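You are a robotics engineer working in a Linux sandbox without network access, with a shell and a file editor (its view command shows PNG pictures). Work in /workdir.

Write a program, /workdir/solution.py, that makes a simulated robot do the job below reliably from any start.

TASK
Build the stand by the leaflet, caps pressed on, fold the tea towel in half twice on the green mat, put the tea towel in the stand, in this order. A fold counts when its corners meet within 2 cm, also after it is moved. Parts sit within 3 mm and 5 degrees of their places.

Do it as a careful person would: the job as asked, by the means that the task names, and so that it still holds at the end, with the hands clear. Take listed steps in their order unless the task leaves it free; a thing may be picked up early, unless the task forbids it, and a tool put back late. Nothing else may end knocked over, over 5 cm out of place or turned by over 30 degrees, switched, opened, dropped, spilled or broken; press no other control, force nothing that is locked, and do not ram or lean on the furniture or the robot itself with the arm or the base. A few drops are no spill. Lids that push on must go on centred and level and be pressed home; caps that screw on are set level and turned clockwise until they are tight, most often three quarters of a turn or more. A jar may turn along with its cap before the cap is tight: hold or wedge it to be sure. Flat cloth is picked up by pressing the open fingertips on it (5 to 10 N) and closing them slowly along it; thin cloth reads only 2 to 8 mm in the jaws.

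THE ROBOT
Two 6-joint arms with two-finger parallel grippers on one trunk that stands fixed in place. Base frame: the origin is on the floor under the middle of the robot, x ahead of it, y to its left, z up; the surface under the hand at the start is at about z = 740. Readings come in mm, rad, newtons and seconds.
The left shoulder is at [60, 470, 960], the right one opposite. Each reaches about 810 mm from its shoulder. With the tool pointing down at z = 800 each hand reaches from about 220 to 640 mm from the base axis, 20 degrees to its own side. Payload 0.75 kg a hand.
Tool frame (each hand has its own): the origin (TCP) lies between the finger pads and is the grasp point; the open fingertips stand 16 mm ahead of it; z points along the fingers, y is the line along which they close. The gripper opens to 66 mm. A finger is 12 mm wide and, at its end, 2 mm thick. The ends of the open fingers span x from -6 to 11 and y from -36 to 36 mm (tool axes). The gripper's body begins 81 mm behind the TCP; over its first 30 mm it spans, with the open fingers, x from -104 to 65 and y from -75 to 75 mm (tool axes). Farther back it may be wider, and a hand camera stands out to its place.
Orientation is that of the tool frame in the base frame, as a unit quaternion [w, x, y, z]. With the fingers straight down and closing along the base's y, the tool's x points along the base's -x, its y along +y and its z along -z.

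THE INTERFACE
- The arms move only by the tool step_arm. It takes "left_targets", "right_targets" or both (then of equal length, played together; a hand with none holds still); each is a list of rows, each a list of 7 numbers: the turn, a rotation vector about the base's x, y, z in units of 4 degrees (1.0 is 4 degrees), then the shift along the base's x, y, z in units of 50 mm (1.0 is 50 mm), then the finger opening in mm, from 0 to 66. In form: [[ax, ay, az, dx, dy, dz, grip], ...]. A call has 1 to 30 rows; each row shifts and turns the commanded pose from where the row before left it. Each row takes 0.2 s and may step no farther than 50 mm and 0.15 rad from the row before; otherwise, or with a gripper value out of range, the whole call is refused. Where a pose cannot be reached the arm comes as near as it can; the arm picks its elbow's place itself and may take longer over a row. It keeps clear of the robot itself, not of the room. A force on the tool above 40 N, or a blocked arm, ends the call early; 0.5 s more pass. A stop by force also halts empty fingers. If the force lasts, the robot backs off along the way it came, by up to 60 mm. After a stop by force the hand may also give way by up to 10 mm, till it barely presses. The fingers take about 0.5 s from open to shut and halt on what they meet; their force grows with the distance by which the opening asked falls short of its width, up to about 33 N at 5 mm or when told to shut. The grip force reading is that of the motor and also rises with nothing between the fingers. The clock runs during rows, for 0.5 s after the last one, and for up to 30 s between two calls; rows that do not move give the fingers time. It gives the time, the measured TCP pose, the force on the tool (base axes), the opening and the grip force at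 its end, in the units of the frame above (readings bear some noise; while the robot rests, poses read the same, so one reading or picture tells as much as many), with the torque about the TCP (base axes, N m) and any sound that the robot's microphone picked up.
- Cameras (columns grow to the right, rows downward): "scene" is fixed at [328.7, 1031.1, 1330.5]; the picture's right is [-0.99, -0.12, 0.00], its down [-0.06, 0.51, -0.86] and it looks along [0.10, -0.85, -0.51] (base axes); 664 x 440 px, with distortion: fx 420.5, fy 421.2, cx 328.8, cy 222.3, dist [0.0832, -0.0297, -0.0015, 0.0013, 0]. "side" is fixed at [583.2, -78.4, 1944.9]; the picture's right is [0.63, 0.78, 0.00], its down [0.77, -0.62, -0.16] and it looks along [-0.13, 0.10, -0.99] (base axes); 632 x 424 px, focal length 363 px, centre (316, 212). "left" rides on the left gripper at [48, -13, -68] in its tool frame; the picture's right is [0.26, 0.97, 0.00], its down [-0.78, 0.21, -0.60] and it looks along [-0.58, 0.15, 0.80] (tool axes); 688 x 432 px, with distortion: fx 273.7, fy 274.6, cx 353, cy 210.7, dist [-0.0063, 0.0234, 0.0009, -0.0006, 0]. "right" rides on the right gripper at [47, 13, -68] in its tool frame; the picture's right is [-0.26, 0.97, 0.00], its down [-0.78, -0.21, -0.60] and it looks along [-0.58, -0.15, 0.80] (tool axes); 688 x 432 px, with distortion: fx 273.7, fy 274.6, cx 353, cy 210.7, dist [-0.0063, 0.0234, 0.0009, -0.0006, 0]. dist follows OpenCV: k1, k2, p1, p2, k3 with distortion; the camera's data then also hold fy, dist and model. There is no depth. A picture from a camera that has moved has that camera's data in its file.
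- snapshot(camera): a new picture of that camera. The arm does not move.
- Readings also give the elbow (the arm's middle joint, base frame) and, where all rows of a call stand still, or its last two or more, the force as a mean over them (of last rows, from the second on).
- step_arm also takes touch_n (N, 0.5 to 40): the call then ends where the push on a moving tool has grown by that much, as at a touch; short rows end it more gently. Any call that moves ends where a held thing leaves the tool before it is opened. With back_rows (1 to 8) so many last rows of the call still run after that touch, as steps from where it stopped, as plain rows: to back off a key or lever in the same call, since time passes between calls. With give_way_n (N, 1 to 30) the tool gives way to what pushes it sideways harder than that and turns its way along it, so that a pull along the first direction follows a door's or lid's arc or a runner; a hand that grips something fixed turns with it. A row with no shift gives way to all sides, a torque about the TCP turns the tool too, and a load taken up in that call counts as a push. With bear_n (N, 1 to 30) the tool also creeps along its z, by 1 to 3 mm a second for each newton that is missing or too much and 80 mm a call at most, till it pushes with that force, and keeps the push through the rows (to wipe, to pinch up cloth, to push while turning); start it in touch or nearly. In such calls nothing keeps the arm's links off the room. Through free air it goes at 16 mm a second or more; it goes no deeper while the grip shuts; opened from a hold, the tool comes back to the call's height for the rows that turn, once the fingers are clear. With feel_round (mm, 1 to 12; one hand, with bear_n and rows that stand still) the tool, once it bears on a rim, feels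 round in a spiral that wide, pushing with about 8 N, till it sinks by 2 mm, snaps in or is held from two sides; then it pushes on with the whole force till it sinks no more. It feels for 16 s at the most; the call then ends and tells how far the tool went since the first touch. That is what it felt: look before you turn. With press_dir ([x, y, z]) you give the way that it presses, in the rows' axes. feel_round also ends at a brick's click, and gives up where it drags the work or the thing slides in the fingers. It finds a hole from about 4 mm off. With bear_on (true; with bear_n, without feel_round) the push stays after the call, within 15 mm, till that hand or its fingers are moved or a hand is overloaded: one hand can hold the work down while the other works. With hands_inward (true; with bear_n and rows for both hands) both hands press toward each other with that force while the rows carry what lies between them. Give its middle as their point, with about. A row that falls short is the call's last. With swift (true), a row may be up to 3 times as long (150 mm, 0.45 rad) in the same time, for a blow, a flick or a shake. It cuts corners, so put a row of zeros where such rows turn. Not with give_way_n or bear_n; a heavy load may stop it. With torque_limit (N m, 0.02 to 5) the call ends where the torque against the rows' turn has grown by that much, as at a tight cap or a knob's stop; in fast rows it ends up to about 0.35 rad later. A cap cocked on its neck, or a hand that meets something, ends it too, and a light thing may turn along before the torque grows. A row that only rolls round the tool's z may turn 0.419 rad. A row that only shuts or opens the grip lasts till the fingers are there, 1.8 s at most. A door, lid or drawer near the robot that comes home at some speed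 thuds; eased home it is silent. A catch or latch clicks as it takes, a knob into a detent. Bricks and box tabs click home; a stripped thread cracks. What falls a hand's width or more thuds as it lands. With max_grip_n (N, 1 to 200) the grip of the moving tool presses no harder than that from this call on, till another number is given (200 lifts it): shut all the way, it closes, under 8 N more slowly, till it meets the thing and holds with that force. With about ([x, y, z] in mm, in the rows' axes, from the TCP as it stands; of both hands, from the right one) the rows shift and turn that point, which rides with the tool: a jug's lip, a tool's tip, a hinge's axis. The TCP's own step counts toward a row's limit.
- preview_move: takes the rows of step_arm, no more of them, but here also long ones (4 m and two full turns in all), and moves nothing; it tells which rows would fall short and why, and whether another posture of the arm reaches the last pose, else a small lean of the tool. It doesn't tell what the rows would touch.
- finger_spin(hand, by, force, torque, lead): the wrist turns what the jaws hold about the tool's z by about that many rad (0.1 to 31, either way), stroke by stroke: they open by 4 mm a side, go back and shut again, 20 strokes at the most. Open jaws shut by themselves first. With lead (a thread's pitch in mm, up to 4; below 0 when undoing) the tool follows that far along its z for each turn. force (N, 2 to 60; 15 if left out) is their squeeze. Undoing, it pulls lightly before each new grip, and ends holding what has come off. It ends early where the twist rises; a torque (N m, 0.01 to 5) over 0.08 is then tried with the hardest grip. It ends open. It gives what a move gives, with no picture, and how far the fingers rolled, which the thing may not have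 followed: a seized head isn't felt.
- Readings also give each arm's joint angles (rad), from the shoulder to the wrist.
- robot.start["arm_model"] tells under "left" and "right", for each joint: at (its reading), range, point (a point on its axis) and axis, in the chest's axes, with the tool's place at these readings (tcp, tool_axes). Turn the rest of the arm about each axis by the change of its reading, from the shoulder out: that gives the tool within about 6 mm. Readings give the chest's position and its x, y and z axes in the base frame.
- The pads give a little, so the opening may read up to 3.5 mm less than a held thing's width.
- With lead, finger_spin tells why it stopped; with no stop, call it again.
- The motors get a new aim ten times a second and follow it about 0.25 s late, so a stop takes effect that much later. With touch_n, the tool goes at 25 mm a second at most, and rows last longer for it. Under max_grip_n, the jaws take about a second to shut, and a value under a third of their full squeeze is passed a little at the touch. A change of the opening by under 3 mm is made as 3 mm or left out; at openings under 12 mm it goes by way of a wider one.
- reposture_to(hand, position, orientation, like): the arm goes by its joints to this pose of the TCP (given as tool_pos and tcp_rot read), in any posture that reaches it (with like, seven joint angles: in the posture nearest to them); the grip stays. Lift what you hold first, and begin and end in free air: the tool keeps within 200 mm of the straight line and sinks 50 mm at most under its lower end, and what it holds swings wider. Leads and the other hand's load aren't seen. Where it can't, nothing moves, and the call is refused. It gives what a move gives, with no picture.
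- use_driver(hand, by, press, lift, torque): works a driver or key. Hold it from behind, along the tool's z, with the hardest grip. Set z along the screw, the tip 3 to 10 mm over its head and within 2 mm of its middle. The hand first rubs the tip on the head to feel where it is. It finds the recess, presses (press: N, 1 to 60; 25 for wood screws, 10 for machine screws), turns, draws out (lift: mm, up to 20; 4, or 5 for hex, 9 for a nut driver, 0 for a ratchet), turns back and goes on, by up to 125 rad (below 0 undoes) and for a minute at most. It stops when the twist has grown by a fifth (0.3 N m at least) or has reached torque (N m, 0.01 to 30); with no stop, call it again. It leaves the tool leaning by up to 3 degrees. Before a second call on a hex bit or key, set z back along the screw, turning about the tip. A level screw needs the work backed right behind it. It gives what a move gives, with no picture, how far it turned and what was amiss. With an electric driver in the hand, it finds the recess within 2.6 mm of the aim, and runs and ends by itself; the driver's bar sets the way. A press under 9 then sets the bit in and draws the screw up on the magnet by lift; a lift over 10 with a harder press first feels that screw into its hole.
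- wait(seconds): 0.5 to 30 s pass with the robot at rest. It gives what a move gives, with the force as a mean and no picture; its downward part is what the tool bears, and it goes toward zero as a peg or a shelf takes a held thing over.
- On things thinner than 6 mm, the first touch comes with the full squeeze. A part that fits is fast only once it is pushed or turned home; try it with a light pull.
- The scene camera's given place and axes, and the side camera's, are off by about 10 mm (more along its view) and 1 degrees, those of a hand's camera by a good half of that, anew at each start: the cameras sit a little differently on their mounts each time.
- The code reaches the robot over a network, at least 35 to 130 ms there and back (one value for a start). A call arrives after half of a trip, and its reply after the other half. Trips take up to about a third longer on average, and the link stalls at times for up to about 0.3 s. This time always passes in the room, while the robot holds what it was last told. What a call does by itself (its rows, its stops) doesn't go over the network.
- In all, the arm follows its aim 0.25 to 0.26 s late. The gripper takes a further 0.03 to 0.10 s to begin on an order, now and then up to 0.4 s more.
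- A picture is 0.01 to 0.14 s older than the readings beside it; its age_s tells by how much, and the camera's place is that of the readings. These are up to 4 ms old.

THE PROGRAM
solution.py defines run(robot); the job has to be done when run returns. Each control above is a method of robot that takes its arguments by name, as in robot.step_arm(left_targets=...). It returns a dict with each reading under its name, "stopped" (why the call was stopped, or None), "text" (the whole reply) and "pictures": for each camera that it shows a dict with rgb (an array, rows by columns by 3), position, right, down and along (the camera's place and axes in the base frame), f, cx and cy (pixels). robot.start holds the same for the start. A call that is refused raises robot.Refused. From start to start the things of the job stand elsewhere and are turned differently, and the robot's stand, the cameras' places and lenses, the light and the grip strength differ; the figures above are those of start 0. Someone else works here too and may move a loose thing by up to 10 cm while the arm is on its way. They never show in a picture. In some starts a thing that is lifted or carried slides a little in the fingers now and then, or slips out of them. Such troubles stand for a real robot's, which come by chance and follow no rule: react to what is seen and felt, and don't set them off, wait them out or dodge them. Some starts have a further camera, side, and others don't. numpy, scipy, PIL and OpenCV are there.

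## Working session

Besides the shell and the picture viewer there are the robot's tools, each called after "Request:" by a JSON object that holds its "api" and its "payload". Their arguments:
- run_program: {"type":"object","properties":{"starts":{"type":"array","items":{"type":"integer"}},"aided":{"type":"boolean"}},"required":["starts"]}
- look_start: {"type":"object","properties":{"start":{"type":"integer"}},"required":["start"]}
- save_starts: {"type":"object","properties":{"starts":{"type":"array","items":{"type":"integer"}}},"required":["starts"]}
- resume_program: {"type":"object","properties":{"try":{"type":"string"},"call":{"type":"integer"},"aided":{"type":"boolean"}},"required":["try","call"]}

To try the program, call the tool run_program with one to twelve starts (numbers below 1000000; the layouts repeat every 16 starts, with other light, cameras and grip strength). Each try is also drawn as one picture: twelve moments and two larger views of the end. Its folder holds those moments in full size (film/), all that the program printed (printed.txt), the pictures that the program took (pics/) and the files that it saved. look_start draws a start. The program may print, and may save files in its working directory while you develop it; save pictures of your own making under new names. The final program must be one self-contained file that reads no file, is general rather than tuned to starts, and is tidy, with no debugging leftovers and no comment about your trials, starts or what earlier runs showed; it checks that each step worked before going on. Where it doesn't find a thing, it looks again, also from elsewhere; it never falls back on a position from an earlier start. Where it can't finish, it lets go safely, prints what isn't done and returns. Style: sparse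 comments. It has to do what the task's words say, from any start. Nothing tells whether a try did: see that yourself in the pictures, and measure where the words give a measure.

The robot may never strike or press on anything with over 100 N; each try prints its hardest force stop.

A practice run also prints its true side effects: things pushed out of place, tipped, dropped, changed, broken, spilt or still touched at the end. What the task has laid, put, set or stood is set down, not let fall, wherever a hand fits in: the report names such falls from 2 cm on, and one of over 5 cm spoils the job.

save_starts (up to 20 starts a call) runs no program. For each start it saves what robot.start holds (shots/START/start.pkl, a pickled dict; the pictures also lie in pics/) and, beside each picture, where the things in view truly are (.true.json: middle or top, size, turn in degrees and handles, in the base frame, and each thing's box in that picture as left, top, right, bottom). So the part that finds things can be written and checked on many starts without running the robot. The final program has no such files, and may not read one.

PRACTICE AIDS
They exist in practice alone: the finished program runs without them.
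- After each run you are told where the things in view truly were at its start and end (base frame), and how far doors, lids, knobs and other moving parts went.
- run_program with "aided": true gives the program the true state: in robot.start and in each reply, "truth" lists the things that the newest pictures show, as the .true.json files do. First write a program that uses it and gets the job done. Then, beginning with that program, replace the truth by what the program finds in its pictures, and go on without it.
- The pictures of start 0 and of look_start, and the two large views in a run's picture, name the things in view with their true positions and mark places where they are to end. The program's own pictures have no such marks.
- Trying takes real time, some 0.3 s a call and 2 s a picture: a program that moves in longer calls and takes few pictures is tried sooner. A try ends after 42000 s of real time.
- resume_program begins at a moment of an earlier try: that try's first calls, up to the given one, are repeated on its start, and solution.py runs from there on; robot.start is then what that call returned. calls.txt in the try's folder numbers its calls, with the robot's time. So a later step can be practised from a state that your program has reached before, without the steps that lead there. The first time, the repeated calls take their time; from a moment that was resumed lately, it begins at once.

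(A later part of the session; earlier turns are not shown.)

View /workdir/view/a.png

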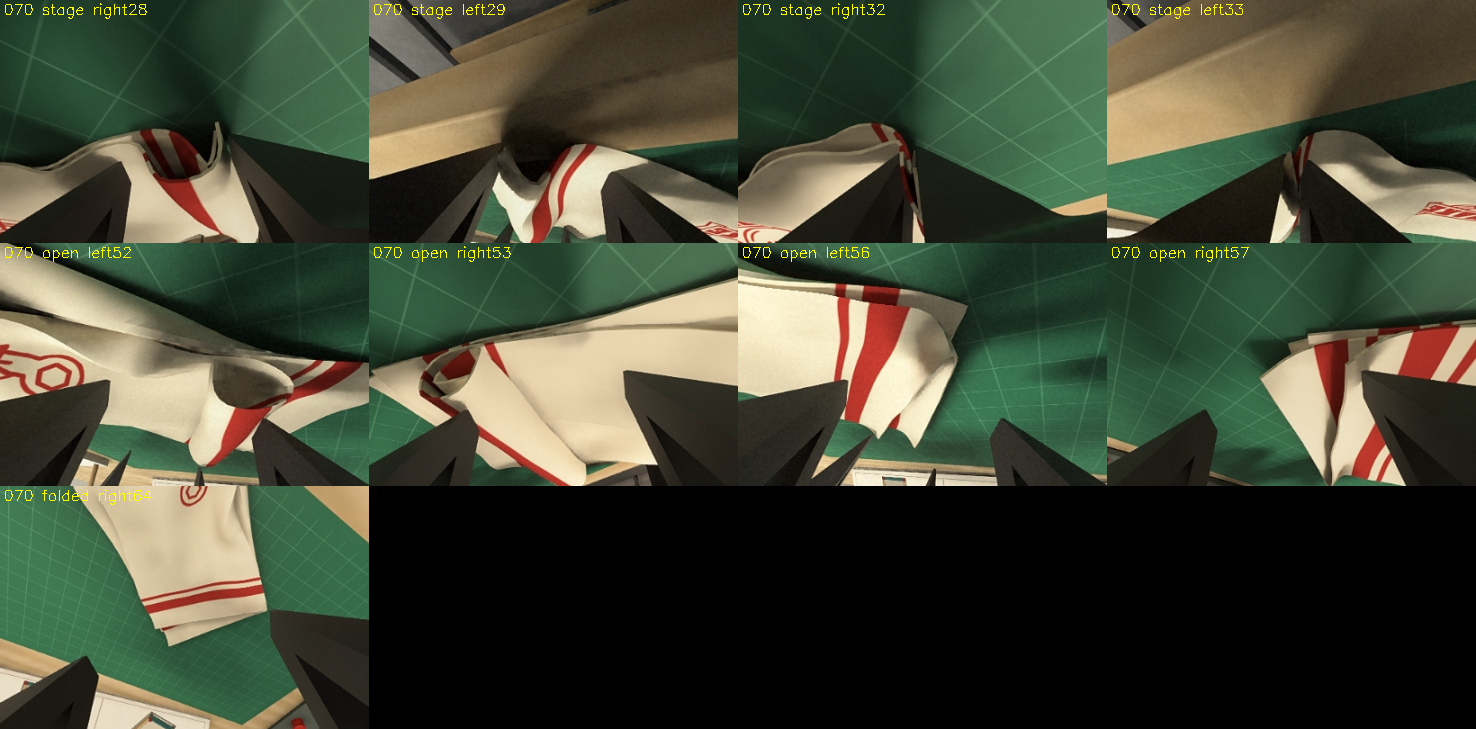

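```bash
cd /workdir
grep -n "CLOTH *=" src/*.py; cp src/h_towel.py dev/h_towel_070.py; cat dev/lib.py dev/t40.py dev/build.py
cat > dev/e33.py <<'E'
SOURCES = {12: '044_start12', 5: '044_start5', 9: '045_start9', 2: '045_start2', 7: '045_start7'}
Q = dict(force=30, w=66, across=0)
VARIANTS = {}
def source():
    import os
    return SOURCES[int(os.path.basename(os.getcwd()).split('start')[1].split('_')[0])]
def run(robot):
    try:
        Q.update(VARIANTS.get(run_number(), {})); say(Q)
        job = resumed_cloth(Folder, robot, source())
        edge = [e for e in log_of(source()) if e[0] == 'edge'][-1][1]
        peek(job, 'start')
        arm = job.right
        strip = edge @ frame([-HALF_WIDTH, 0, 0])
        ends = []
        for a in job.arms:
            ends.append(job.measure_end(a, strip @ frame([0, a.side * TOWEL[1], 0], rz(a.side * np.pi / 2)))[0]); job.rest(a)
        spot = (ends[0][:3, 3] + ends[1][:3, 3]) / 2
        heading = bearing(ends[0][:3, 3] - ends[1][:3, 3]) - np.pi / 2
        strip = frame(spot, rz(heading))
        spot = apply(strip, [Q['across'], 0, 0])
        pitch = least_pitch(arm, spot, heading)
        say('middle', spot, float(deg(heading)), float(deg(pitch)), float(norm(ends[0][:3, 3] - ends[1][:3, 3])))
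        watch(job, job.left, spot + [20, 40, 0], -0.6, 300, 35)
        pose = lambda h, y=0: [tip_pose(spot + h * UP + y * strip[:3, 1], heading, pitch)]
        job.travel(arm, *pose(60), *pose(25), opening=Q['w'])
        job.move(arm, *pose(9), speed=60); job.settle(arm, within=1.5)
        job.move(arm, *pose(0), speed=30)
        job.follow({arm: pose(0) * 3}, speed=0, push={arm: -Q['force'] * UP})
        def tell(tag):
            say(tag, arm.opening, tips(arm) - apply(arm.goal, TIP * UP), deg(turn_of(arm.pose @ inverse(arm.goal))), arm.force); peek(job, tag); job.shoot(arm, tag)
        tell('pressed')
        job.send({arm: [arm.aim] * 6}, grips={arm: Q['w'] - 24}); tell('half')
        job.send({arm: [arm.aim] * 8}, grips={arm: 0}); job.jaws(arm, 0, 2); tell('shut')
        job.move(arm, *pose(60), speed=60); tell('up60')
        job.move(arm, *pose(200), speed=80); tell('up200')
        job.move(arm, *pose(170, -20), *pose(145, -60), *pose(100, -115), speed=80); tell('lay')
        job.move(arm, *pose(50, -160), *pose(12, -180), speed=80); tell('laid')
        job.jaws(arm, 50, 3)
        job.move(arm, *pose(100, -180), speed=80); tell('free')
        job.watcher = None; job.rest(job.left)
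        job.look(job.right, spot + [0, -80, 0], 0.5, 300, 13, 25, 'folded'); job.rest(job.right)
    except Exception:
        say(traceback.format_exc())
E
python3 dev/build.py dev/devtools.py dev/e33.py
```

```text
src/c_shot.py:127:CLOTH = TABLE + 1.0
import sys,glob,types,pickle,numpy as np,cv2
sol=types.ModuleType('sol'); sys.modules['sol']=sol
exec(compile(''.join(open(f).read() for f in sorted(glob.glob('/workdir/src/*.py'))),'/workdir/dev/_all.py','exec'),sol.__dict__)
open('/workdir/dev/_all.py','w').write(''.join(open(f).read() for f in sorted(glob.glob('/workdir/src/*.py'))))
from sol import *
np.set_printoptions(precision=2,suppress=True,linewidth=200)
def start(s): return pickle.load(open(f'/workdir/shots/{s%16}/start.pkl','rb'))
def rundir(r): return glob.glob(f'/workdir/runs/{r}')[0] if '/' not in r else r
def records(r,kind=None):
    out=[]
    with open(rundir(r)+'/log.pkl','rb') as f:
        while True:
            try: e=pickle.load(f)
            except Exception: break
            if kind is None or e[0]==kind: out.append(e)
    return out
_S0=None
_T={}
def tints(r):
    if r not in _T:
        S=shots(r,'cal',False); _T[r]={}
        for h in ('left','right'):
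            Q=[s for s in S if s.arm.name==h]
            if Q:
                for s in Q: s.arm=Q[0].arm
                balance(Q[0].arm,Q,np.array([430,0,741.])); _T[r][h]=Q[0].arm.tint
    return _T[r]
PAL=np.array([[0,0,0],[70,70,70],[255,0,0],[0,200,220],[0,130,0],[220,160,60],[255,255,255]],np.uint8)
def shots(r,tag=None,tint=True):
    global _S0
    _S0=_S0 or start(0); out=[]
    E=records(r,'shot'); last={e[3]:e[5] for e in E}
    for _,n,t,h,pic,err,mount,op,truth in E:
        if not err.any(): err=last[h]
        if tag is not None and not t.startswith(tag): continue
        a=Arm(h,_S0); a.errors=err; a.mount=mount; a.opening=op
        a.tint=tints(r).get(h,a.tint) if tint else a.tint
        s=Shot(pic,a); s.tag=t; s.n=n; s.truth=truth; out.append(s)
    return out
def grid(ims,fn='/workdir/view/a.png',cols=2,scale=1,labels=None):
    ims=[np.ascontiguousarray(i if i.ndim==3 else np.dstack([i]*3)) for i in ims]
    if scale!=1: ims=[cv2.resize(i,None,fx=scale,fy=scale,interpolation=cv2.INTER_AREA if scale<1 else cv2.INTER_CUBIC) for i in ims]
    H=max(i.shape[0] for i in ims);W=max(i.shape[1] for i in ims)
    out=np.zeros((H*((len(ims)+cols-1)//cols),W*min(cols,len(ims)),3),np.uint8)
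    for k,i in enumerate(ims):
        y,x=k//cols*H,k%cols*W; out[y:y+i.shape[0],x:x+i.shape[1]]=i
        if labels: cv2.putText(out,str(labels[k]),(x+3,y+14),0,0.5,(255,255,0),1)
    cv2.imwrite(fn,out[:,:,::-1])
def dots(im,uv,c=(0,255,0),r=1):
    for u in np.reshape(uv,(-1,2)):
        if np.abs(u).max()<3000: cv2.circle(im,(int(round(u[0]*16)),int(round(u[1]*16))),int(r*16),c,-1,cv2.LINE_AA,4)
def truth_things(s):
    import json
    seen={}
    for f in glob.glob(f'/workdir/shots/{s%16}/pics/*.true.json'):
        for t in json.load(open(f))['things']: seen[(t['name'],tuple(t.get('centre',t.get('top'))))]=t
    return list(seen.values())
def overlay(s,things):
    im=s.rgb.copy()
    for t in things:
        if 'centre' not in t or 'yaw' not in t: continue
        T=frame(t['centre'],rz(rad(t['yaw'])))
        if 'slat' in t['name'] and 'board' not in t['name']:
            L=t['size'][0]/2; dots(im,s.project(apply(T,[[a*L,b*9,5.5] for a in(-1,1) for b in (-1,1)]+[[L-10,0,5.5],[10-L,0,5.5]])),(255,0,255))
        if t['name']=='stand':
            dots(im,s.project(apply(T,[[a*113,b*143,-27.5] for a in(-1,1) for b in (-1,1)]+[[a*100,b*130,z] for a in(-1,1) for b in (-1,1) for z in (-27.5,39.5)])),(0,0,255))
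        if t['name']=='dowel cap': dots(im,s.project(apply(T,[[0,0,9.5]])),(0,255,0))
    return im
def peeks(r,cam='scene',box=None): 
    E=[e for e in records(r,'peek') if e[2]==cam]
    return [e[3] if box is None else e[3][box[1]:box[3],box[0]:box[2]] for e in E],[e[1] for e in E]
def draw_fit(im,shape,pose,s):
    c,m,p=edge_profiles(shape,pose,s,4)
    if not len(c): return im
    o,w=edge_offsets(c,0.8); good=(np.abs(o)<1)&(w>0.4); k=im.shape[1]/s.rgb.shape[1]
    uv=(s.project(apply(pose,p))+0.5)*k-0.5
    dots(im,uv[good],(0,255,0),0.8); dots(im,uv[~good],(255,0,255),0.8); return im
def xyy(p): return np.r_[p[:3,3],deg(bearing(p[:3,0]))]
from lib import *
ims=[];lab=[]
for r in sys.argv[2:]:
    for s in shots(r,tint=False):
        if s.tag in sys.argv[1].split(','): ims.append(s.rgb[:270,150:560]); lab.append(r[:3]+' '+s.tag+' '+s.arm.name+str(s.n))
grid(ims,cols=4,labels=lab,scale=0.9)
import sys,glob,re
# usage: build.py [final] [extra files...]
args=sys.argv[1:]; final='final' in args; extra=[a for a in args if a!='final']
src=''.join(open(f).read() for f in sorted(glob.glob('/workdir/src/*.py')))
for f in extra: src+='\n\n'+open(f).read()
if final:
    src='\n'.join(l for l in src.split('\n') if not l.rstrip().endswith('#dev'))
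    src=re.sub(r'\n{4,}','\n\n\n',src); src=src.replace('Rotation\n\n\nTABLE','Rotation\n\nTABLE')
compile(src,'s','exec')
open('/workdir/solution.py','w').write(src)
```

Request:
{"api": "resume_program", "payload": {"try": "045_start9", "call": 150, "aided": true}}

```text
start 9: the program ran to its end; ended at 268 s after 36 calls; force stops 1, the hardest at 41 N; side effects: tea towel is still touched; picture: runs/071_start9/film.png
truly, at the start (base frame, mm): stand middle [501.0, -383.0, 779.0], turned -77.0 degrees; long slat middle [338.0, 394.0, 754.0], turned -93.0 degrees; long slat middle [381.0, 392.0, 754.0], turned -93.0 degrees; long slat middle [423.0, 390.0, 754.0], turned -93.0 degrees; long slat middle [466.0, 388.0, 754.0], turned -93.0 degrees; short slat middle [511.0, 426.0, 754.0], turned -93.0 degrees; short slat middle [754.0, 363.0, 745.0], turned 103.0 degrees; short slat middle [596.0, 421.0, 754.0], turned -93.0 degrees; short slat middle [639.0, 419.0, 754.0], turned -93.0 degrees; price board middle [501.0, -383.0, 778.0], turned -77.0 degrees; dowel cap middle [548.0, 357.0, 758.0], turned 177.0 degrees; dowel cap middle [642.0, 241.0, 758.0], turned -170.0 degrees; tea towel middle [525.0, -4.0, 741.0], its own corners [[364.0, 190.0, 741.0], [401.0, -208.0, 741.0], [677.0, -194.0, 741.0], [640.0, 206.0, 741.0]], 100% lying open; green mat top [485.0, -20.0, 740.0], turned -90.0 degrees; stand top [501.0, -383.0, 752.0], turned -77.0 degrees; slat board middle [488.0, 387.0, 744.0], turned -93.0 degrees
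truly, at the end (base frame, mm): stand middle [501.0, -383.0, 779.0], turned -77.0 degrees; long slat middle [338.0, 394.0, 754.0], turned -93.0 degrees; long slat middle [381.0, 392.0, 754.0], turned -93.0 degrees; long slat middle [423.0, 390.0, 754.0], turned -93.0 degrees; long slat middle [466.0, 388.0, 754.0], turned -93.0 degrees; short slat middle [511.0, 426.0, 754.0], turned -93.0 degrees; short slat middle [754.0, 363.0, 745.0], turned 103.0 degrees; short slat middle [596.0, 421.0, 754.0], turned -93.0 degrees; short slat middle [639.0, 419.0, 754.0], turned -93.0 degrees; price board middle [543.0, -570.0, 766.0], turned -168.0 degrees; dowel cap middle [548.0, 357.0, 758.0], turned 177.0 degrees; dowel cap middle [642.0, 241.0, 758.0], turned -170.0 degrees; tea towel middle [413.0, 12.0, 795.0], its own corners [[510.0, 97.0, 741.0], [454.0, -94.0, 741.0], [461.0, -89.0, 742.0], [504.0, 93.0, 743.0]], 27% lying open; green mat top [485.0, -20.0, 740.0], turned -90.0 degrees; stand top [501.0, -383.0, 752.0], turned -77.0 degrees; slat board middle [488.0, 387.0, 744.0], turned -93.0 degrees
```

```bash
cd /workdir/dev && cut -c1-220 ../runs/071_start9/log.txt | grep -v shot; python3 t30.py 071_start9 start,end pressed,half,shut,up60
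```

```text
{'force': 30, 'w': 66, 'across': 0}
PEEK 4 start [[483,217,741],[465,-183,741],[467,-184,743],[479,209,743]] gaps [-4,-8,2] [2,-1,2]
END left [339.43 209.49 741.  ] [480.14 212.79 741.  ] 140.75 -268.66 0.72
PEEK 7 end [[483,217,741],[465,-183,741],[467,-184,743],[479,209,743]] gaps [-4,-8,2] [2,-1,2]
END right [ 460.77 -190.92  741.  ] [ 325.98 -189.23  741.  ] 134.81 -90.72 0.78
PEEK 11 end [[483,217,741],[465,-183,741],[467,-184,743],[479,209,743]] gaps [-4,-8,2] [2,-1,2]
middle [401.58  10.53 741.  ] -2.34 12.5 401.55
      settle [ 1.07  0.09  0.74  0.28 -0.1   0.06]
pressed 65.4 [0.07 1.05 2.14] [ 0.14 -0.09  0.03] [ 0.5  1.9 38.6]
PEEK 20 pressed [[483,217,741],[465,-183,741],[467,-184,743],[479,209,743]] gaps [-4,-8,2] [2,-1,2]
   STOP stopped in row 1 (right hand): the force on the tool passed its limit at 41 N (the readings are from after the stop); the commanded pose is now the measured one []
half 60.6 [0. 0. 0.] [0. 0. 0.] [0.1 0.9 5. ]
PEEK 24 half [[483,213,741],[465,-183,741],[467,-184,743],[478,206,743]] gaps [-5,-7,2] [2,-1,2]
shut 3.6 [-0.68  1.52  0.41] [ 0.24  0.1  -0.08] [-0.6 -0.7  0.1]
PEEK 29 shut [[492,176,741],[462,-168,741],[468,-163,742],[488,170,743]] gaps [-4,-6,2] [6,5,1]
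up60 3.6 [ 2.74  5.31 12.12] [ 1.13 -0.45  0.16] [ 1.2  2.6 -2.1]
PEEK 33 up60 [[498,153,741],[460,-138,741],[465,-133,742],[493,148,743]] gaps [-5,-5,2] [5,5,1]
   STOP None ['right hand out of reach, approached as far as the arm can: row 5 (row 5: the arm would meet the other arm; short by 14.0 mm and 0.0 rad)']
Traceback (most recent call last):
  File "solution.py", line 1903, in run
    job.move(arm, *pose(200), speed=80); tell('up200')
    ~~~~~~~~^^^^^^^^^^^^^^^^^^^^^^^^^^^
  File "solution.py", line 340, in move
    self.move_together({arm: path[1:]}, speed)
    ~~~~~~~~~~~~~~~~~~^^^^^^^^^^^^^^^^^^^^^^^^
  File "solution.py", line 347, in move_together
    raise Trouble(f'a move was stopped: {stopped}')
<run_path>.Trouble: a move was stopped: out of reach
```

View /workdir/view/a.png

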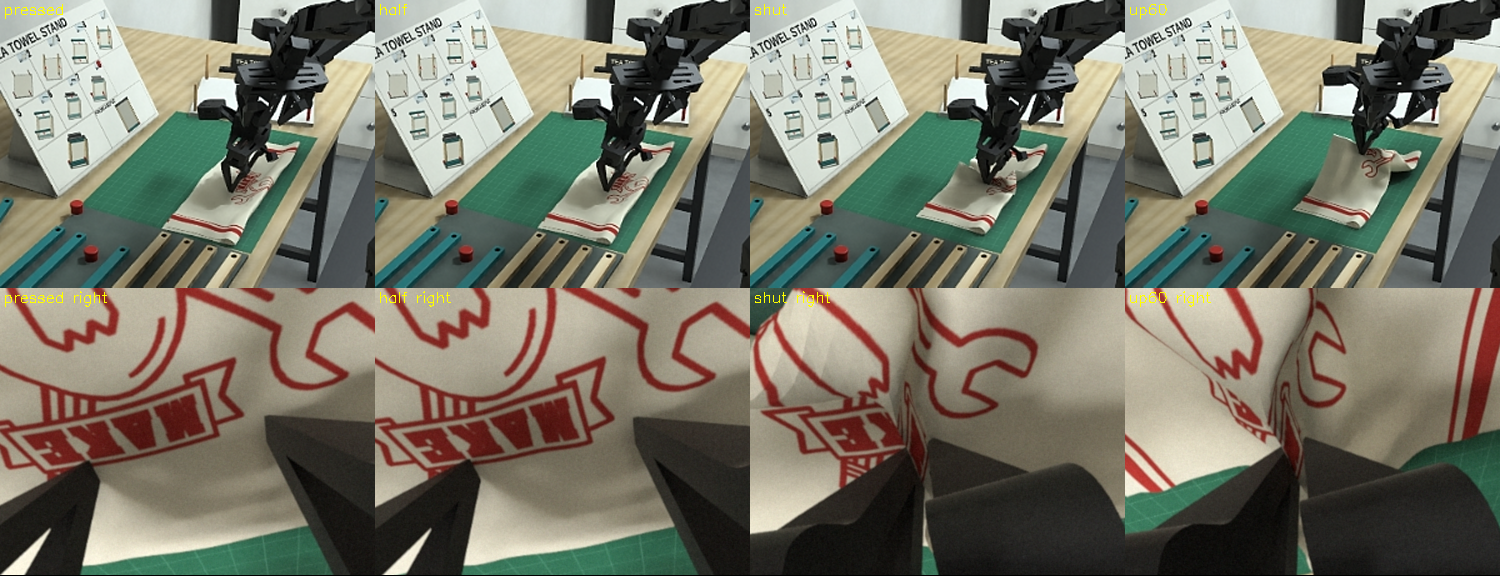

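```bash
cd /workdir
python3 - <<'E'
s=open('dev/e33.py').read()
s=s.replace("force=30","force=16").replace("        watch(job, job.left, spot + [20, 40, 0], -0.6, 300, 35)\n","").replace("        job.watcher = None; job.rest(job.left)\n","")
open('dev/e33.py','w').write(s)
E
python3 dev/build.py dev/devtools.py dev/e33.py
```

```text
(no output)
```

Request:
{"api": "resume_program", "payload": {"try": "045_start9", "call": 150, "aided": true}}

```text
start 9: the program ran to its end; ended at 280 s after 49 calls; force stops 0; side effects: none; picture: runs/072_start9/film.png
truly, at the start (base frame, mm): stand middle [501.0, -383.0, 779.0], turned -77.0 degrees; long slat middle [338.0, 394.0, 754.0], turned -93.0 degrees; long slat middle [381.0, 392.0, 754.0], turned -93.0 degrees; long slat middle [423.0, 390.0, 754.0], turned -93.0 degrees; long slat middle [466.0, 388.0, 754.0], turned -93.0 degrees; short slat middle [511.0, 426.0, 754.0], turned -93.0 degrees; short slat middle [754.0, 363.0, 745.0], turned 103.0 degrees; short slat middle [596.0, 421.0, 754.0], turned -93.0 degrees; short slat middle [639.0, 419.0, 754.0], turned -93.0 degrees; price board middle [501.0, -383.0, 778.0], turned -77.0 degrees; dowel cap middle [548.0, 357.0, 758.0], turned 177.0 degrees; dowel cap middle [642.0, 241.0, 758.0], turned -170.0 degrees; tea towel middle [525.0, -4.0, 741.0], its own corners [[364.0, 190.0, 741.0], [401.0, -208.0, 741.0], [677.0, -194.0, 741.0], [640.0, 206.0, 741.0]], 100% lying open; green mat top [485.0, -20.0, 740.0], turned -90.0 degrees; stand top [501.0, -383.0, 752.0], turned -77.0 degrees; slat board middle [488.0, 387.0, 744.0], turned -93.0 degrees
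truly, at the end (base frame, mm): stand middle [501.0, -383.0, 779.0], turned -77.0 degrees; long slat middle [338.0, 394.0, 754.0], turned -93.0 degrees; long slat middle [381.0, 392.0, 754.0], turned -93.0 degrees; long slat middle [423.0, 390.0, 754.0], turned -93.0 degrees; long slat middle [466.0, 388.0, 754.0], turned -93.0 degrees; short slat middle [511.0, 426.0, 754.0], turned -93.0 degrees; short slat middle [754.0, 363.0, 745.0], turned 103.0 degrees; short slat middle [596.0, 421.0, 754.0], turned -93.0 degrees; short slat middle [639.0, 419.0, 754.0], turned -93.0 degrees; price board middle [543.0, -570.0, 766.0], turned -168.0 degrees; dowel cap middle [548.0, 357.0, 758.0], turned 177.0 degrees; dowel cap middle [642.0, 241.0, 758.0], turned -170.0 degrees; tea towel middle [387.0, -64.0, 756.0], its own corners [[418.0, 91.0, 741.0], [397.0, -74.0, 741.0], [434.0, -27.0, 741.0], [397.0, 17.0, 743.0]], 22% lying open; green mat top [485.0, -20.0, 740.0], turned -90.0 degrees; stand top [501.0, -383.0, 752.0], turned -77.0 degrees; slat board middle [488.0, 387.0, 744.0], turned -93.0 degrees
```

```bash
cd /workdir/dev && cut -c1-220 ../runs/072_start9/log.txt | grep -v shot | tail -18; python3 t30.py 072_start9 start,end,pressed half,shut,up200,lay,folded
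```

```text
      settle [-0.96 -0.38 -2.29 -0.53  0.08  0.16]
      settle [ 0.57  1.08 -0.26  0.15 -0.09  0.34]
pressed 65.7 [0.04 1.06 2.37] [-0.17  0.09 -0.11] [-1.4 -3.4 25.2]
PEEK 21 pressed [[483,217,741],[465,-182,741],[468,-183,743],[479,209,743]] gaps [-4,-8,2] [3,-1,2]
half 41.4 [-0.08  2.21  2.13] [ 0.14 -0.07  0.01] [-0.4 -1.4 22.7]
PEEK 24 half [[482,208,741],[466,-168,741],[469,-168,743],[478,200,743]] gaps [-4,-8,2] [3,0,2]
shut 10.8 [0.66 0.88 2.22] [-0.21 -0.16 -0.02] [-0.6 -1.4 26.1]
PEEK 28 shut [[482,201,741],[451,-152,741],[454,-154,743],[478,189,743]] gaps [-4,-12,2] [3,-2,2]
up60 7.5 [-2.17  0.27 -3.14] [-0.15  0.28  0.09] [ 0.4  0.1 -3.4]
PEEK 31 up60 [[482,202,741],[450,-152,741],[462,-140,742],[480,181,743]] gaps [-2,-21,2] [12,12,1]
up200 7.5 [-2.35  0.22 -4.5 ] [-0.45  0.63  0.49] [-2.  -4.4 -0.8]
PEEK 34 up200 [[437,119,741],[398,-71,741],[447,7,765],[417,42,745]] gaps [-20,-77,4] [49,78,24]
lay 7.5 [-1.04 -0.26 -0.35] [ 0.01  0.07 -0.13] [ 3.1  5.4 -1.5]
PEEK 37 lay [[433,116,741],[397,-71,741],[437,-26,741],[410,44,743]] gaps [-23,-72,2] [40,45,0]
laid 7.5 [-0.31 -0.37 -0.65] [-0.01  0.    0.1 ] [-0.3  0.8  2.3]
PEEK 40 laid [[414,88,741],[397,-74,741],[433,-27,741],[398,10,746]] gaps [-16,-78,5] [36,47,0]
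free 50.1 [-1.01 -2.58 -2.78] [-0.33  0.52  0.01] [-0.4 -0.4 -3.1]
PEEK 44 free [[418,91,741],[397,-74,741],[434,-27,741],[397,17,743]] gaps [-21,-74,2] [37,47,0]
```

View /workdir/view/a.png

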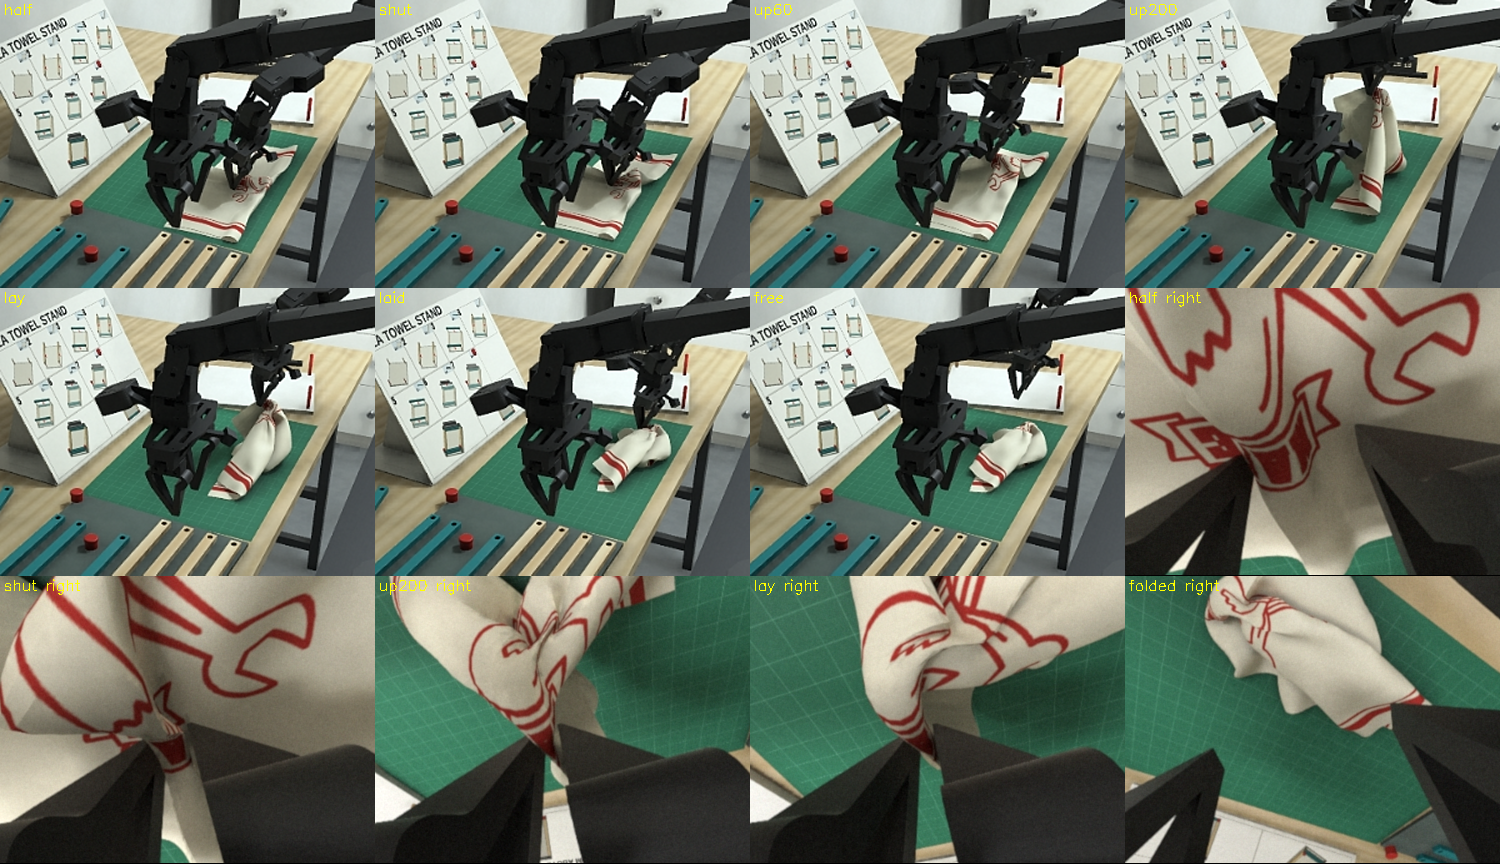

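```bash
cd /workdir
python3 - <<'E'
s=open('dev/e33.py').read()
s=s.replace("force=16","force=10, first=12, light=2")
s=s.replace("""        job.send({arm: [arm.aim] * 6}, grips={arm: Q['w'] - 24}); tell('half')
""","""        job.send({arm: [arm.aim] * 4}, grips={arm: Q['w'] - Q['first']})
        job.follow({arm: pose(0) * 2}, speed=0, push={arm: -Q['light'] * UP}); tell('half')
""").replace("job.send({arm: [arm.aim] * 8}, grips={arm: 0})","job.send({arm: [arm.aim] * 12}, grips={arm: 0})")
s=s.replace("job.move(arm, *pose(200), speed=80); tell('up200')","job.move(arm, *pose(140), speed=80); tell('up140'); job.move(arm, *pose(200), speed=60); tell('up200')")
open('dev/e33.py','w').write(s)
E
python3 dev/build.py dev/devtools.py dev/e33.py
```

```text
(no output)
```

Request:
{"api": "resume_program", "payload": {"try": "045_start9", "call": 150, "aided": true}}

```text
start 9: the program ran to its end; ended at 287 s after 51 calls; force stops 0; side effects: none; picture: runs/073_start9/film.png
truly, at the start (base frame, mm): stand middle [501.0, -383.0, 779.0], turned -77.0 degrees; long slat middle [338.0, 394.0, 754.0], turned -93.0 degrees; long slat middle [381.0, 392.0, 754.0], turned -93.0 degrees; long slat middle [423.0, 390.0, 754.0], turned -93.0 degrees; long slat middle [466.0, 388.0, 754.0], turned -93.0 degrees; short slat middle [511.0, 426.0, 754.0], turned -93.0 degrees; short slat middle [754.0, 363.0, 745.0], turned 103.0 degrees; short slat middle [596.0, 421.0, 754.0], turned -93.0 degrees; short slat middle [639.0, 419.0, 754.0], turned -93.0 degrees; price board middle [501.0, -383.0, 778.0], turned -77.0 degrees; dowel cap middle [548.0, 357.0, 758.0], turned 177.0 degrees; dowel cap middle [642.0, 241.0, 758.0], turned -170.0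 degrees; tea towel middle [525.0, -4.0, 741.0], its own corners [[364.0, 190.0, 741.0], [401.0, -208.0, 741.0], [677.0, -194.0, 741.0], [640.0, 206.0, 741.0]], 100% lying open; green mat top [485.0, -20.0, 740.0], turned -90.0 degrees; stand top [501.0, -383.0, 752.0], turned -77.0 degrees; slat board middle [488.0, 387.0, 744.0], turned -93.0 degrees
truly, at the end (base frame, mm): stand middle [501.0, -383.0, 779.0], turned -77.0 degrees; long slat middle [338.0, 394.0, 754.0], turned -93.0 degrees; long slat middle [381.0, 392.0, 754.0], turned -93.0 degrees; long slat middle [423.0, 390.0, 754.0], turned -93.0 degrees; long slat middle [466.0, 388.0, 754.0], turned -93.0 degrees; short slat middle [511.0, 426.0, 754.0], turned -93.0 degrees; short slat middle [754.0, 363.0, 745.0], turned 103.0 degrees; short slat middle [596.0, 421.0, 754.0], turned -93.0 degrees; short slat middle [639.0, 419.0, 754.0], turned -93.0 degrees; price board middle [543.0, -570.0, 766.0], turned -168.0 degrees; dowel cap middle [548.0, 357.0, 758.0], turned 177.0 degrees; dowel cap middle [642.0, 241.0, 758.0], turned -170.0 degrees; tea towel middle [404.0, -94.0, 753.0], its own corners [[490.0, 0.0, 741.0], [383.0, -1.0, 745.0], [443.0, 0.0, 741.0], [479.0, -6.0, 743.0]], 25% lying open; green mat top [485.0, -20.0, 740.0], turned -90.0 degrees; stand top [501.0, -383.0, 752.0], turned -77.0 degrees; slat board middle [488.0, 387.0, 744.0], turned -93.0 degrees
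```

```bash
cd /workdir/dev && cut -c1-220 ../runs/073_start9/log.txt | grep -v shot | tail -18; python3 t30.py 073_start9 start,end,pressed,half half,shut,up200,lay,folded
```

```text
pressed 65.4 [0.89 1.88 2.8 ] [ 0.48 -0.22  0.09] [ 3.1  6.4 17.1]
PEEK 19 pressed [[483,217,741],[465,-183,741],[467,-184,743],[479,209,743]] gaps [-4,-8,2] [2,-1,2]
half 52.5 [ 1.75 -1.85  2.43] [-0.17 -0.18 -0.32] [-1.3 -3.1 11.6]
PEEK 23 half [[482,208,741],[465,-180,741],[468,-181,743],[478,200,743]] gaps [-4,-8,2] [3,-1,2]
shut 8.4 [2.2  0.01 2.67] [ 0.24 -0.44 -0.07] [-0.7 -0.9 10.9]
PEEK 27 shut [[485,186,741],[465,-164,741],[469,-163,742],[481,175,743]] gaps [-4,-11,2] [4,1,1]
up60 7.8 [-0.48 -1.81 -2.61] [-0.34  0.41  0.15] [-0.9  0.3 -2.4]
PEEK 30 up60 [[489,163,741],[469,-152,741],[473,-150,742],[484,153,743]] gaps [-5,-10,2] [4,2,1]
up140 7.8 [-0.61 -1.92 -3.22] [-0.1   0.4   0.03] [-1.  -0.2 -2.7]
PEEK 33 up140 [[505,74,741],[467,-74,741],[471,-71,742],[498,66,743]] gaps [-7,-8,2] [4,3,1]
up200 7.8 [-0.56 -1.25 -4.5 ] [-0.28  0.63  0.08] [-4.8 -8.3 -1.5]
PEEK 36 up200 [[489,4,764],[415,12,741],[449,19,749],[485,12,777]] gaps [-4,8,13] [34,7,8] second [74,-8,23] [36,-7,28] worst 79
lay 7.8 [-0.27 -0.48 -1.01] [-0.05  0.31 -0.39] [ 3.5  5.6 -1.5]
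PEEK 39 lay [[493,6,741],[411,5,741],[447,16,741],[482,4,743]] gaps [-11,-2,2] [36,11,0] second [82,1,0] [35,-12,2] worst 82
laid 7.8 [ 0.53 -0.32 -0.84] [-0.2   0.02 -0.19] [1.  0.7 2.9]
PEEK 42 laid [[490,0,741],[385,-1,749],[443,-1,741],[478,-7,743]] gaps [-12,-7,2] [58,0,-8]
free 50.1 [-2.09 -2.92 -2.47] [-0.43  0.65 -0.03] [-0.1 -0.3 -2. ]
PEEK 46 free [[490,0,741],[383,-1,745],[443,0,741],[479,-6,743]] gaps [-11,-6,2] [60,1,-4]
```

View /workdir/view/a.png

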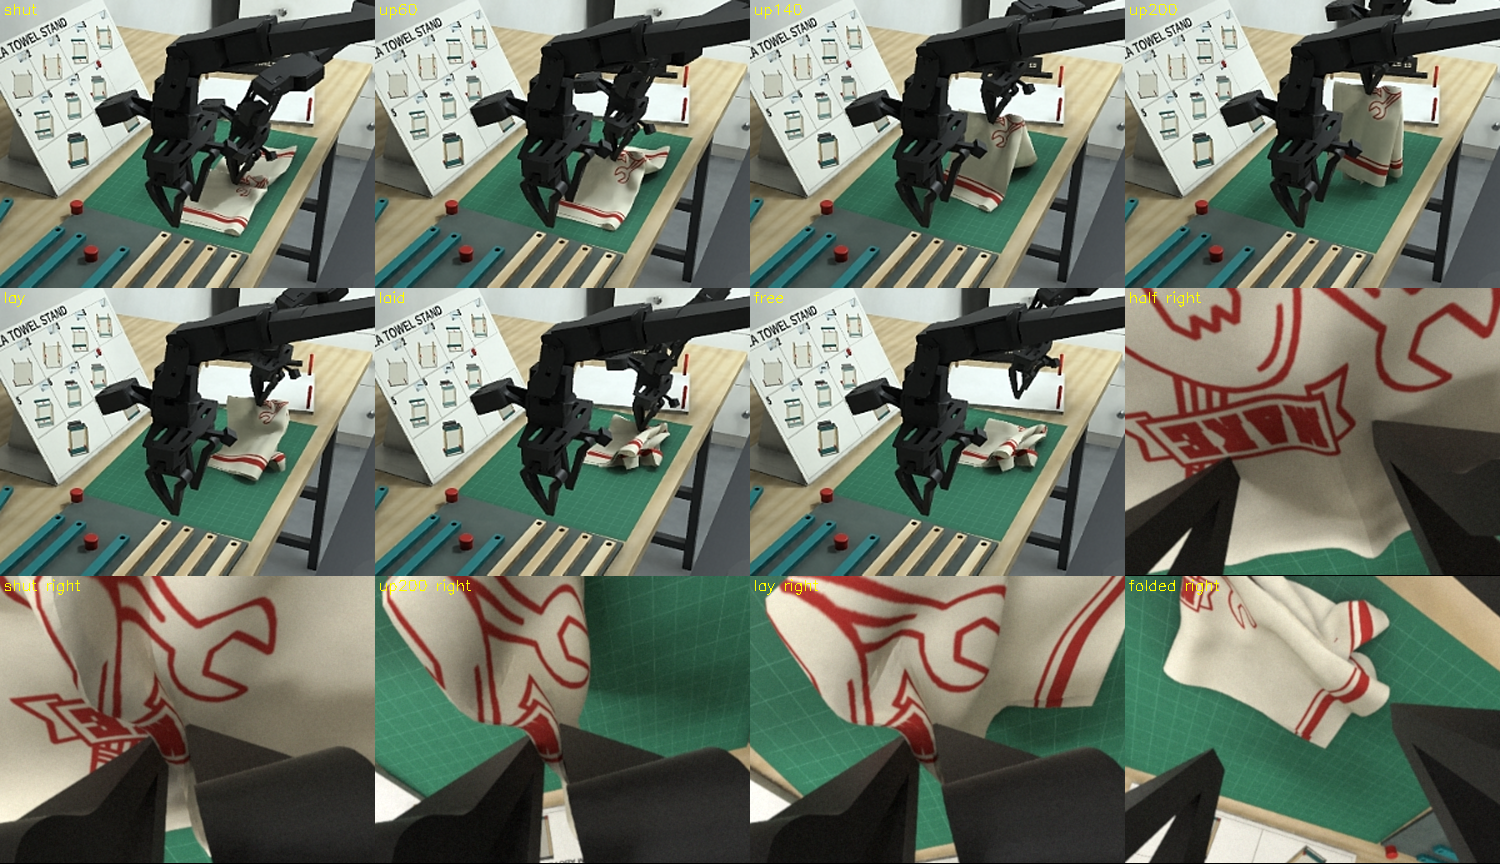

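```bash
cd /workdir
head -3 runs/057_start9/calls.txt | cut -c1-150; tail -4 runs/057_start9/calls.txt | cut -c1-150; tail -6 runs/057_start9/log.txt | cut -c1-200; grep -n "def stow" -A45 dev/h_towel_053.py | head -70
```

```text
1 1.8 s reposture_to
2 3.1 s reposture_to
3 6.9 s step_arm
198 306.2 s snapshot
199 310.2 s step_arm
200 310.3 s snapshot
201 314.3 s step_arm
PEEK 41 laid [[517,80,758],[527,59,741],[533,61,742],[511,75,762]] gaps [-6,-5,4] [6,2,1] second [-10,21,17] [-22,14,20] worst 33
PEEK 44 opened [[529,68,756],[531,52,741],[537,53,742],[529,52,746]] gaps [0,-16,-10] [6,1,1] second [-2,16,15] [-8,-1,4] worst 22
PEEK 48 fold2 [[533,58,747],[531,53,741],[537,55,743],[529,52,745]] gaps [-4,-6,-2] [6,2,2] second [2,5,6] [-8,-3,2] worst 9
FOLD2 [[-0.0, 2.0, 6.0], [2.0, -3.0, 0.0], [5.0, 3.0, 2.0], [1.0, -5.0, 4.0]]
   shot 50 right folded t 310.2 [371.08  34.35 954.6 ]
FOLD2 done 51
207:    def stow(self, end):
208-        """Carries the folded towel by its open end and lays it in the stand, from the board toward the robot."""
209-        arm = self.right
210-        end = self.measure_end(arm, end, 0)
211-        self.look(arm, apply(end, [-100, 0, 0]), 0, 300, 13, 10, 'folded')  #dev
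212-        self.watcher = None  #dev
213-        grip = self.scoop(arm, end @ frame([0, HALF_WIDTH - P['across3'], 0]), P['scoop3'], 4)
214-        hem, heading, inward = P['scoop3'] - 6, heading_of(arm.goal), -end[:3, 0]
215-        hang = 2 * FOLDED[1] - hem
216-        self.move(arm, *[over(arm, grip + share * hang * inward + height * UP, heading)
217-                         for share, height in ((0.4, 0.65 * hang), (0.8, hang), (0.8, hang + 95))], speed=80)
218-        peek(self, 'hung')  #dev
219-        heading = bearing(self.stand[:, 0]) - np.pi / 2
220-
221-        def pose(x, height):
222-            return over(arm, apply(self.stand, [P['x3'] + hem + x, P['across3'] - HALF_WIDTH, height]), heading)
223-
224-        self.move(arm, pose(hang - 15, hang + 85), speed=80)
225-        self.jaws(arm, 0, 5)
226-        peek(self, 'above')  #dev
227-        self.move(arm, pose(hang - 15, hang + 8), pose(hang - 25, hang - 15), pose(35, 45), pose(0, 16), pose(0, 6), speed=50)
228-        peek(self, 'down')  #dev
229-        self.pin_and_open(arm, arm.goal, 1, P['open3'])
230-        self.move(arm, raised(arm.goal, 130), speed=60)
231-        self.rest(arm)
232-        c = peek(self, 'stowed'); say('STOWED', *([] if c is None else [apply(inverse(self.stand), c).round().tolist()]))  #dev
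233-        self.look(arm, self.stand[:3, 3], 0, 330, 13, 10, 'stowed')  #dev
```

```bash
cd /workdir && cat > dev/e34.py <<'E'
Q = dict(force=10, first=12, light=2, w=66, across=8, along=5, flat=2, n=3)
VARIANTS = {}
def run(robot):
    try:
        Q.update(VARIANTS.get(run_number(), {})); say(Q)
        job = resumed_cloth(Folder, robot, '045_start9')
        peek(job, 'start')
        arm = job.left
        spot = np.array([414, 80, CLOTH])
        for trial in range(Q['n']):
            shot = job.look(arm, spot, arm.natural_heading(spot), 330, 14, 10, 'folded')
            towel, share = job.cloth([shot]).whole(FOLDED[::-1])
            say('towel', towel[:3, 3], float(deg(bearing(towel[:, 0]))), float(share))
            spot, heading = apply(towel, [Q['along'], Q['across'], 0]), bearing(towel[:, 0])
            pitch = least_pitch(arm, spot, heading)
            pose = lambda h, y=0: [tip_pose(spot + h * UP + y * towel[:3, 1], heading, pitch)]
            job.travel(arm, *pose(60), *pose(25), opening=Q['w'])
            job.move(arm, *pose(12), speed=60); job.settle(arm, within=1.5)
            job.move(arm, *pose(2), speed=30)
            job.follow({arm: pose(2) * 3}, speed=0, push={arm: -Q['force'] * UP})
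            def tell(tag):
                say(tag, arm.opening, tips(arm) - apply(arm.goal, TIP * UP), deg(turn_of(arm.pose @ inverse(arm.goal))), arm.force); peek(job, tag); job.shoot(arm, tag)
            job.send({arm: [arm.aim] * 4}, grips={arm: Q['w'] - Q['first']})
            job.follow({arm: pose(2) * 2}, speed=0, push={arm: -Q['light'] * UP}); tell('half')
            job.send({arm: [arm.aim] * 12}, grips={arm: 0}); job.jaws(arm, 0, 2); tell('shut')
            job.move(arm, *pose(130), speed=60); tell('up')
            job.move(arm, *pose(40), *pose(3), speed=60); tell('down')
            job.follow({arm: pose(2) * 2}, speed=0, push={arm: -Q['flat'] * UP})
            job.send({arm: [arm.aim] * 14}, grips={arm: Q['w']}); job.jaws(arm, Q['w'], 2)
            job.move(arm, *pose(60), speed=60); tell('free')
        job.look(arm, spot, arm.natural_heading(spot), 330, 14, 10, 'folded')
    except Exception:
        say(traceback.format_exc())
E
python3 dev/build.py dev/devtools.py dev/e34.py
```

```text
(no output)
```

Request:
{"api": "resume_program", "payload": {"try": "057_start9", "call": 201, "aided": true}}

```text
start 9: the program ran to its end; ended at 445 s after 91 calls; force stops 0; side effects: none; picture: runs/074_start9/film.png
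truly, at the start (base frame, mm): stand middle [501.0, -383.0, 779.0], turned -77.0 degrees; long slat middle [338.0, 394.0, 754.0], turned -93.0 degrees; long slat middle [381.0, 392.0, 754.0], turned -93.0 degrees; long slat middle [423.0, 390.0, 754.0], turned -93.0 degrees; long slat middle [466.0, 388.0, 754.0], turned -93.0 degrees; short slat middle [511.0, 426.0, 754.0], turned -93.0 degrees; short slat middle [754.0, 363.0, 745.0], turned 103.0 degrees; short slat middle [596.0, 421.0, 754.0], turned -93.0 degrees; short slat middle [639.0, 419.0, 754.0], turned -93.0 degrees; price board middle [501.0, -383.0, 778.0], turned -77.0 degrees; dowel cap middle [548.0, 357.0, 758.0], turned 177.0 degrees; dowel cap middle [642.0, 241.0, 758.0], turned -170.0 degrees; tea towel middle [525.0, -4.0, 741.0], its own corners [[364.0, 190.0, 741.0], [401.0, -208.0, 741.0], [677.0, -194.0, 741.0], [640.0, 206.0, 741.0]], 100% lying open; green mat top [485.0, -20.0, 740.0], turned -90.0 degrees; stand top [501.0, -383.0, 752.0], turned -77.0 degrees; slat board middle [488.0, 387.0, 744.0], turned -93.0 degrees
truly, at the end (base frame, mm): stand middle [501.0, -383.0, 779.0], turned -77.0 degrees; long slat middle [338.0, 394.0, 754.0], turned -93.0 degrees; long slat middle [381.0, 392.0, 754.0], turned -93.0 degrees; long slat middle [423.0, 390.0, 754.0], turned -93.0 degrees; long slat middle [466.0, 388.0, 754.0], turned -93.0 degrees; short slat middle [511.0, 426.0, 754.0], turned -93.0 degrees; short slat middle [754.0, 363.0, 745.0], turned 103.0 degrees; short slat middle [596.0, 421.0, 754.0], turned -93.0 degrees; short slat middle [639.0, 419.0, 754.0], turned -93.0 degrees; price board middle [543.0, -570.0, 766.0], turned -168.0 degrees; dowel cap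 middle [548.0, 357.0, 758.0], turned 177.0 degrees; dowel cap middle [642.0, 241.0, 758.0], turned -170.0 degrees; tea towel middle [420.0, 77.0, 757.0], its own corners [[477.0, -1.0, 752.0], [509.0, 50.0, 741.0], [521.0, 50.0, 741.0], [465.0, 4.0, 758.0]], 20% lying open; green mat top [485.0, -20.0, 740.0], turned -90.0 degrees; stand top [501.0, -383.0, 752.0], turned -77.0 degrees; slat board middle [488.0, 387.0, 744.0], turned -93.0 degrees
```

```bash
cd /workdir/dev && cut -c1-220 ../runs/074_start9/log.txt | grep -v -E "shot|settle" | tail -38; python3 t30.py 074_start9 start,half,shut,free folded,shut
```

```text
{'force': 10, 'first': 12, 'light': 2, 'w': 66, 'across': 8, 'along': 5, 'flat': 2, 'n': 3}
PEEK 4 start [[533,58,747],[531,53,741],[537,55,743],[529,52,745]] gaps [-4,-6,-2] [6,2,2] second [2,5,6] [-8,-3,2] worst 9
towel [420.  84. 741.] -52.0 0.74
half 52.8 [5.56 3.31 1.2 ] [-0.05 -0.67  0.46] [0.  0.8 9.7]
PEEK 16 half [[535,60,747],[532,53,741],[538,55,743],[530,52,744]] gaps [-5,-8,-3] [6,2,2] second [3,7,6] [-8,-3,1] worst 10
shut 3.0 [6.67 6.21 1.22] [ 0.08 -0.36  0.82] [1.7 0.4 8.5]
PEEK 20 shut [[522,84,749],[530,56,741],[536,58,743],[522,55,747]] gaps [0,-29,-2] [6,2,2] second [-8,28,8] [-14,-3,4] worst 30
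up 3.3 [ 0.86  4.74 -2.43] [0.21 0.29 0.64] [-0.5  0.6 -3.4]
PEEK 23 up [[479,67,825],[531,55,741],[536,57,743],[481,44,814]] gaps [2,-23,-11] [5,2,2] second [-52,12,84] [-55,-13,71] worst 100
down 3.3 [2.38 4.76 2.05] [0.32 0.17 0.7 ] [-0.7  1.5  5.8]
PEEK 26 down [[482,59,743],[531,55,741],[536,56,742],[486,39,744]] gaps [4,-20,1] [5,1,1] second [-49,4,2] [-50,-17,2] worst 54
free 66.0 [ 1.42  5.69 -0.73] [0.31 0.33 0.79] [-0.6  0.2 -2.5]
PEEK 32 free [[481,57,743],[529,55,741],[535,57,742],[484,38,744]] gaps [3,-19,1] [6,2,1] second [-48,2,2] [-51,-19,2] worst 54
towel [417.  81. 741.] -50.0 0.7
half 53.1 [3.45 3.75 1.7 ] [ 0.04 -0.55  0.11] [ 1.7 -0.3 10.4]
PEEK 43 half [[498,43,749],[530,56,741],[535,57,742],[484,38,744]] gaps [-14,-5,-5] [5,1,1] second [-32,-13,8] [-51,-19,2] worst 54
   STOP stopped in row 2 (left hand): the held thing left the tool; the commanded pose is now the measured one []
shut 8.1 [ 1.06 -0.12  0.69] [-0.09 -0.21  0.  ] [ 0.8 -0.6  2.9]
PEEK 47 shut [[502,39,745],[529,56,741],[535,57,743],[484,32,750]] gaps [-18,-7,5] [6,1,2] second [-27,-17,4] [-51,-25,7] worst 57
up 3.9 [ 3.44 -5.32  9.34] [-0.98 -0.78 -0.17] [ 0.5  0.2 -1.8]
PEEK 50 up [[455,21,858],[530,55,741],[535,57,743],[455,16,865]] gaps [0,-5,7] [5,2,2]
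down 3.9 [ 1.89 -4.7  10.52] [-0.97 -0.85  0.19] [-0.5 -0.2  2.6]
PEEK 53 down [[466,17,746],[530,55,741],[535,57,743],[455,17,745]] gaps [-11,0,-1] [5,2,2] second [-64,-38,5] [-80,-40,2] worst 89
free 65.7 [ 1.91 -6.52  9.95] [-1.13 -0.75  0.11] [-0.7 -0.1 -2.1]
PEEK 59 free [[468,17,746],[530,55,741],[535,57,743],[466,18,747]] gaps [-2,1,1] [5,2,2] second [-62,-38,5] [-69,-39,4] worst 79
towel [417.  81. 741.] -50.0 0.68
half 53.7 [-0.01  1.99  0.35] [-0.09  0.01  0.57] [-1.6  1.5  4.7]
PEEK 71 half [[468,17,745],[529,57,741],[534,58,743],[469,17,748]] gaps [1,0,3] [5,1,2] second [-61,-40,4] [-65,-41,5] worst 78
shut 7.2 [1.49 2.64 0.46] [-0.2   0.05  0.72] [ 0.2 -0.1  4.6]
PEEK 75 shut [[478,16,749],[521,57,741],[526,58,742],[467,19,755]] gaps [-11,3,6] [5,1,1] second [-43,-41,8] [-59,-39,13] worst 72
up 6.9 [ 5.3  -2.6   9.95] [-0.79 -0.62  0.44] [-0.3  0.6 -2.8]
PEEK 78 up [[489,15,888],[508,56,836],[516,52,841],[476,16,893]] gaps [-13,1,5] [8,-4,5] second [-19,-41,52] [-40,-36,52] worst 77
down 6.9 [ 6.23 -1.16 12.52] [-1.02 -0.96  0.54] [-0.3 -0.6  3.2]
PEEK 81 down [[489,15,769],[509,55,741],[527,53,741],[476,16,772]] gaps [-13,1,3] [18,-2,0] second [-20,-40,28] [-51,-37,31] worst 70
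free 65.7 [ 5.86 -1.27 10.62] [-0.82 -0.89  0.51] [ 0.6 -1.2 -1.9]
PEEK 87 free [[477,-1,752],[509,50,741],[521,50,741],[465,4,758]] gaps [-12,5,6] [12,0,0] second [-32,-51,11] [-56,-46,17] worst 74
```

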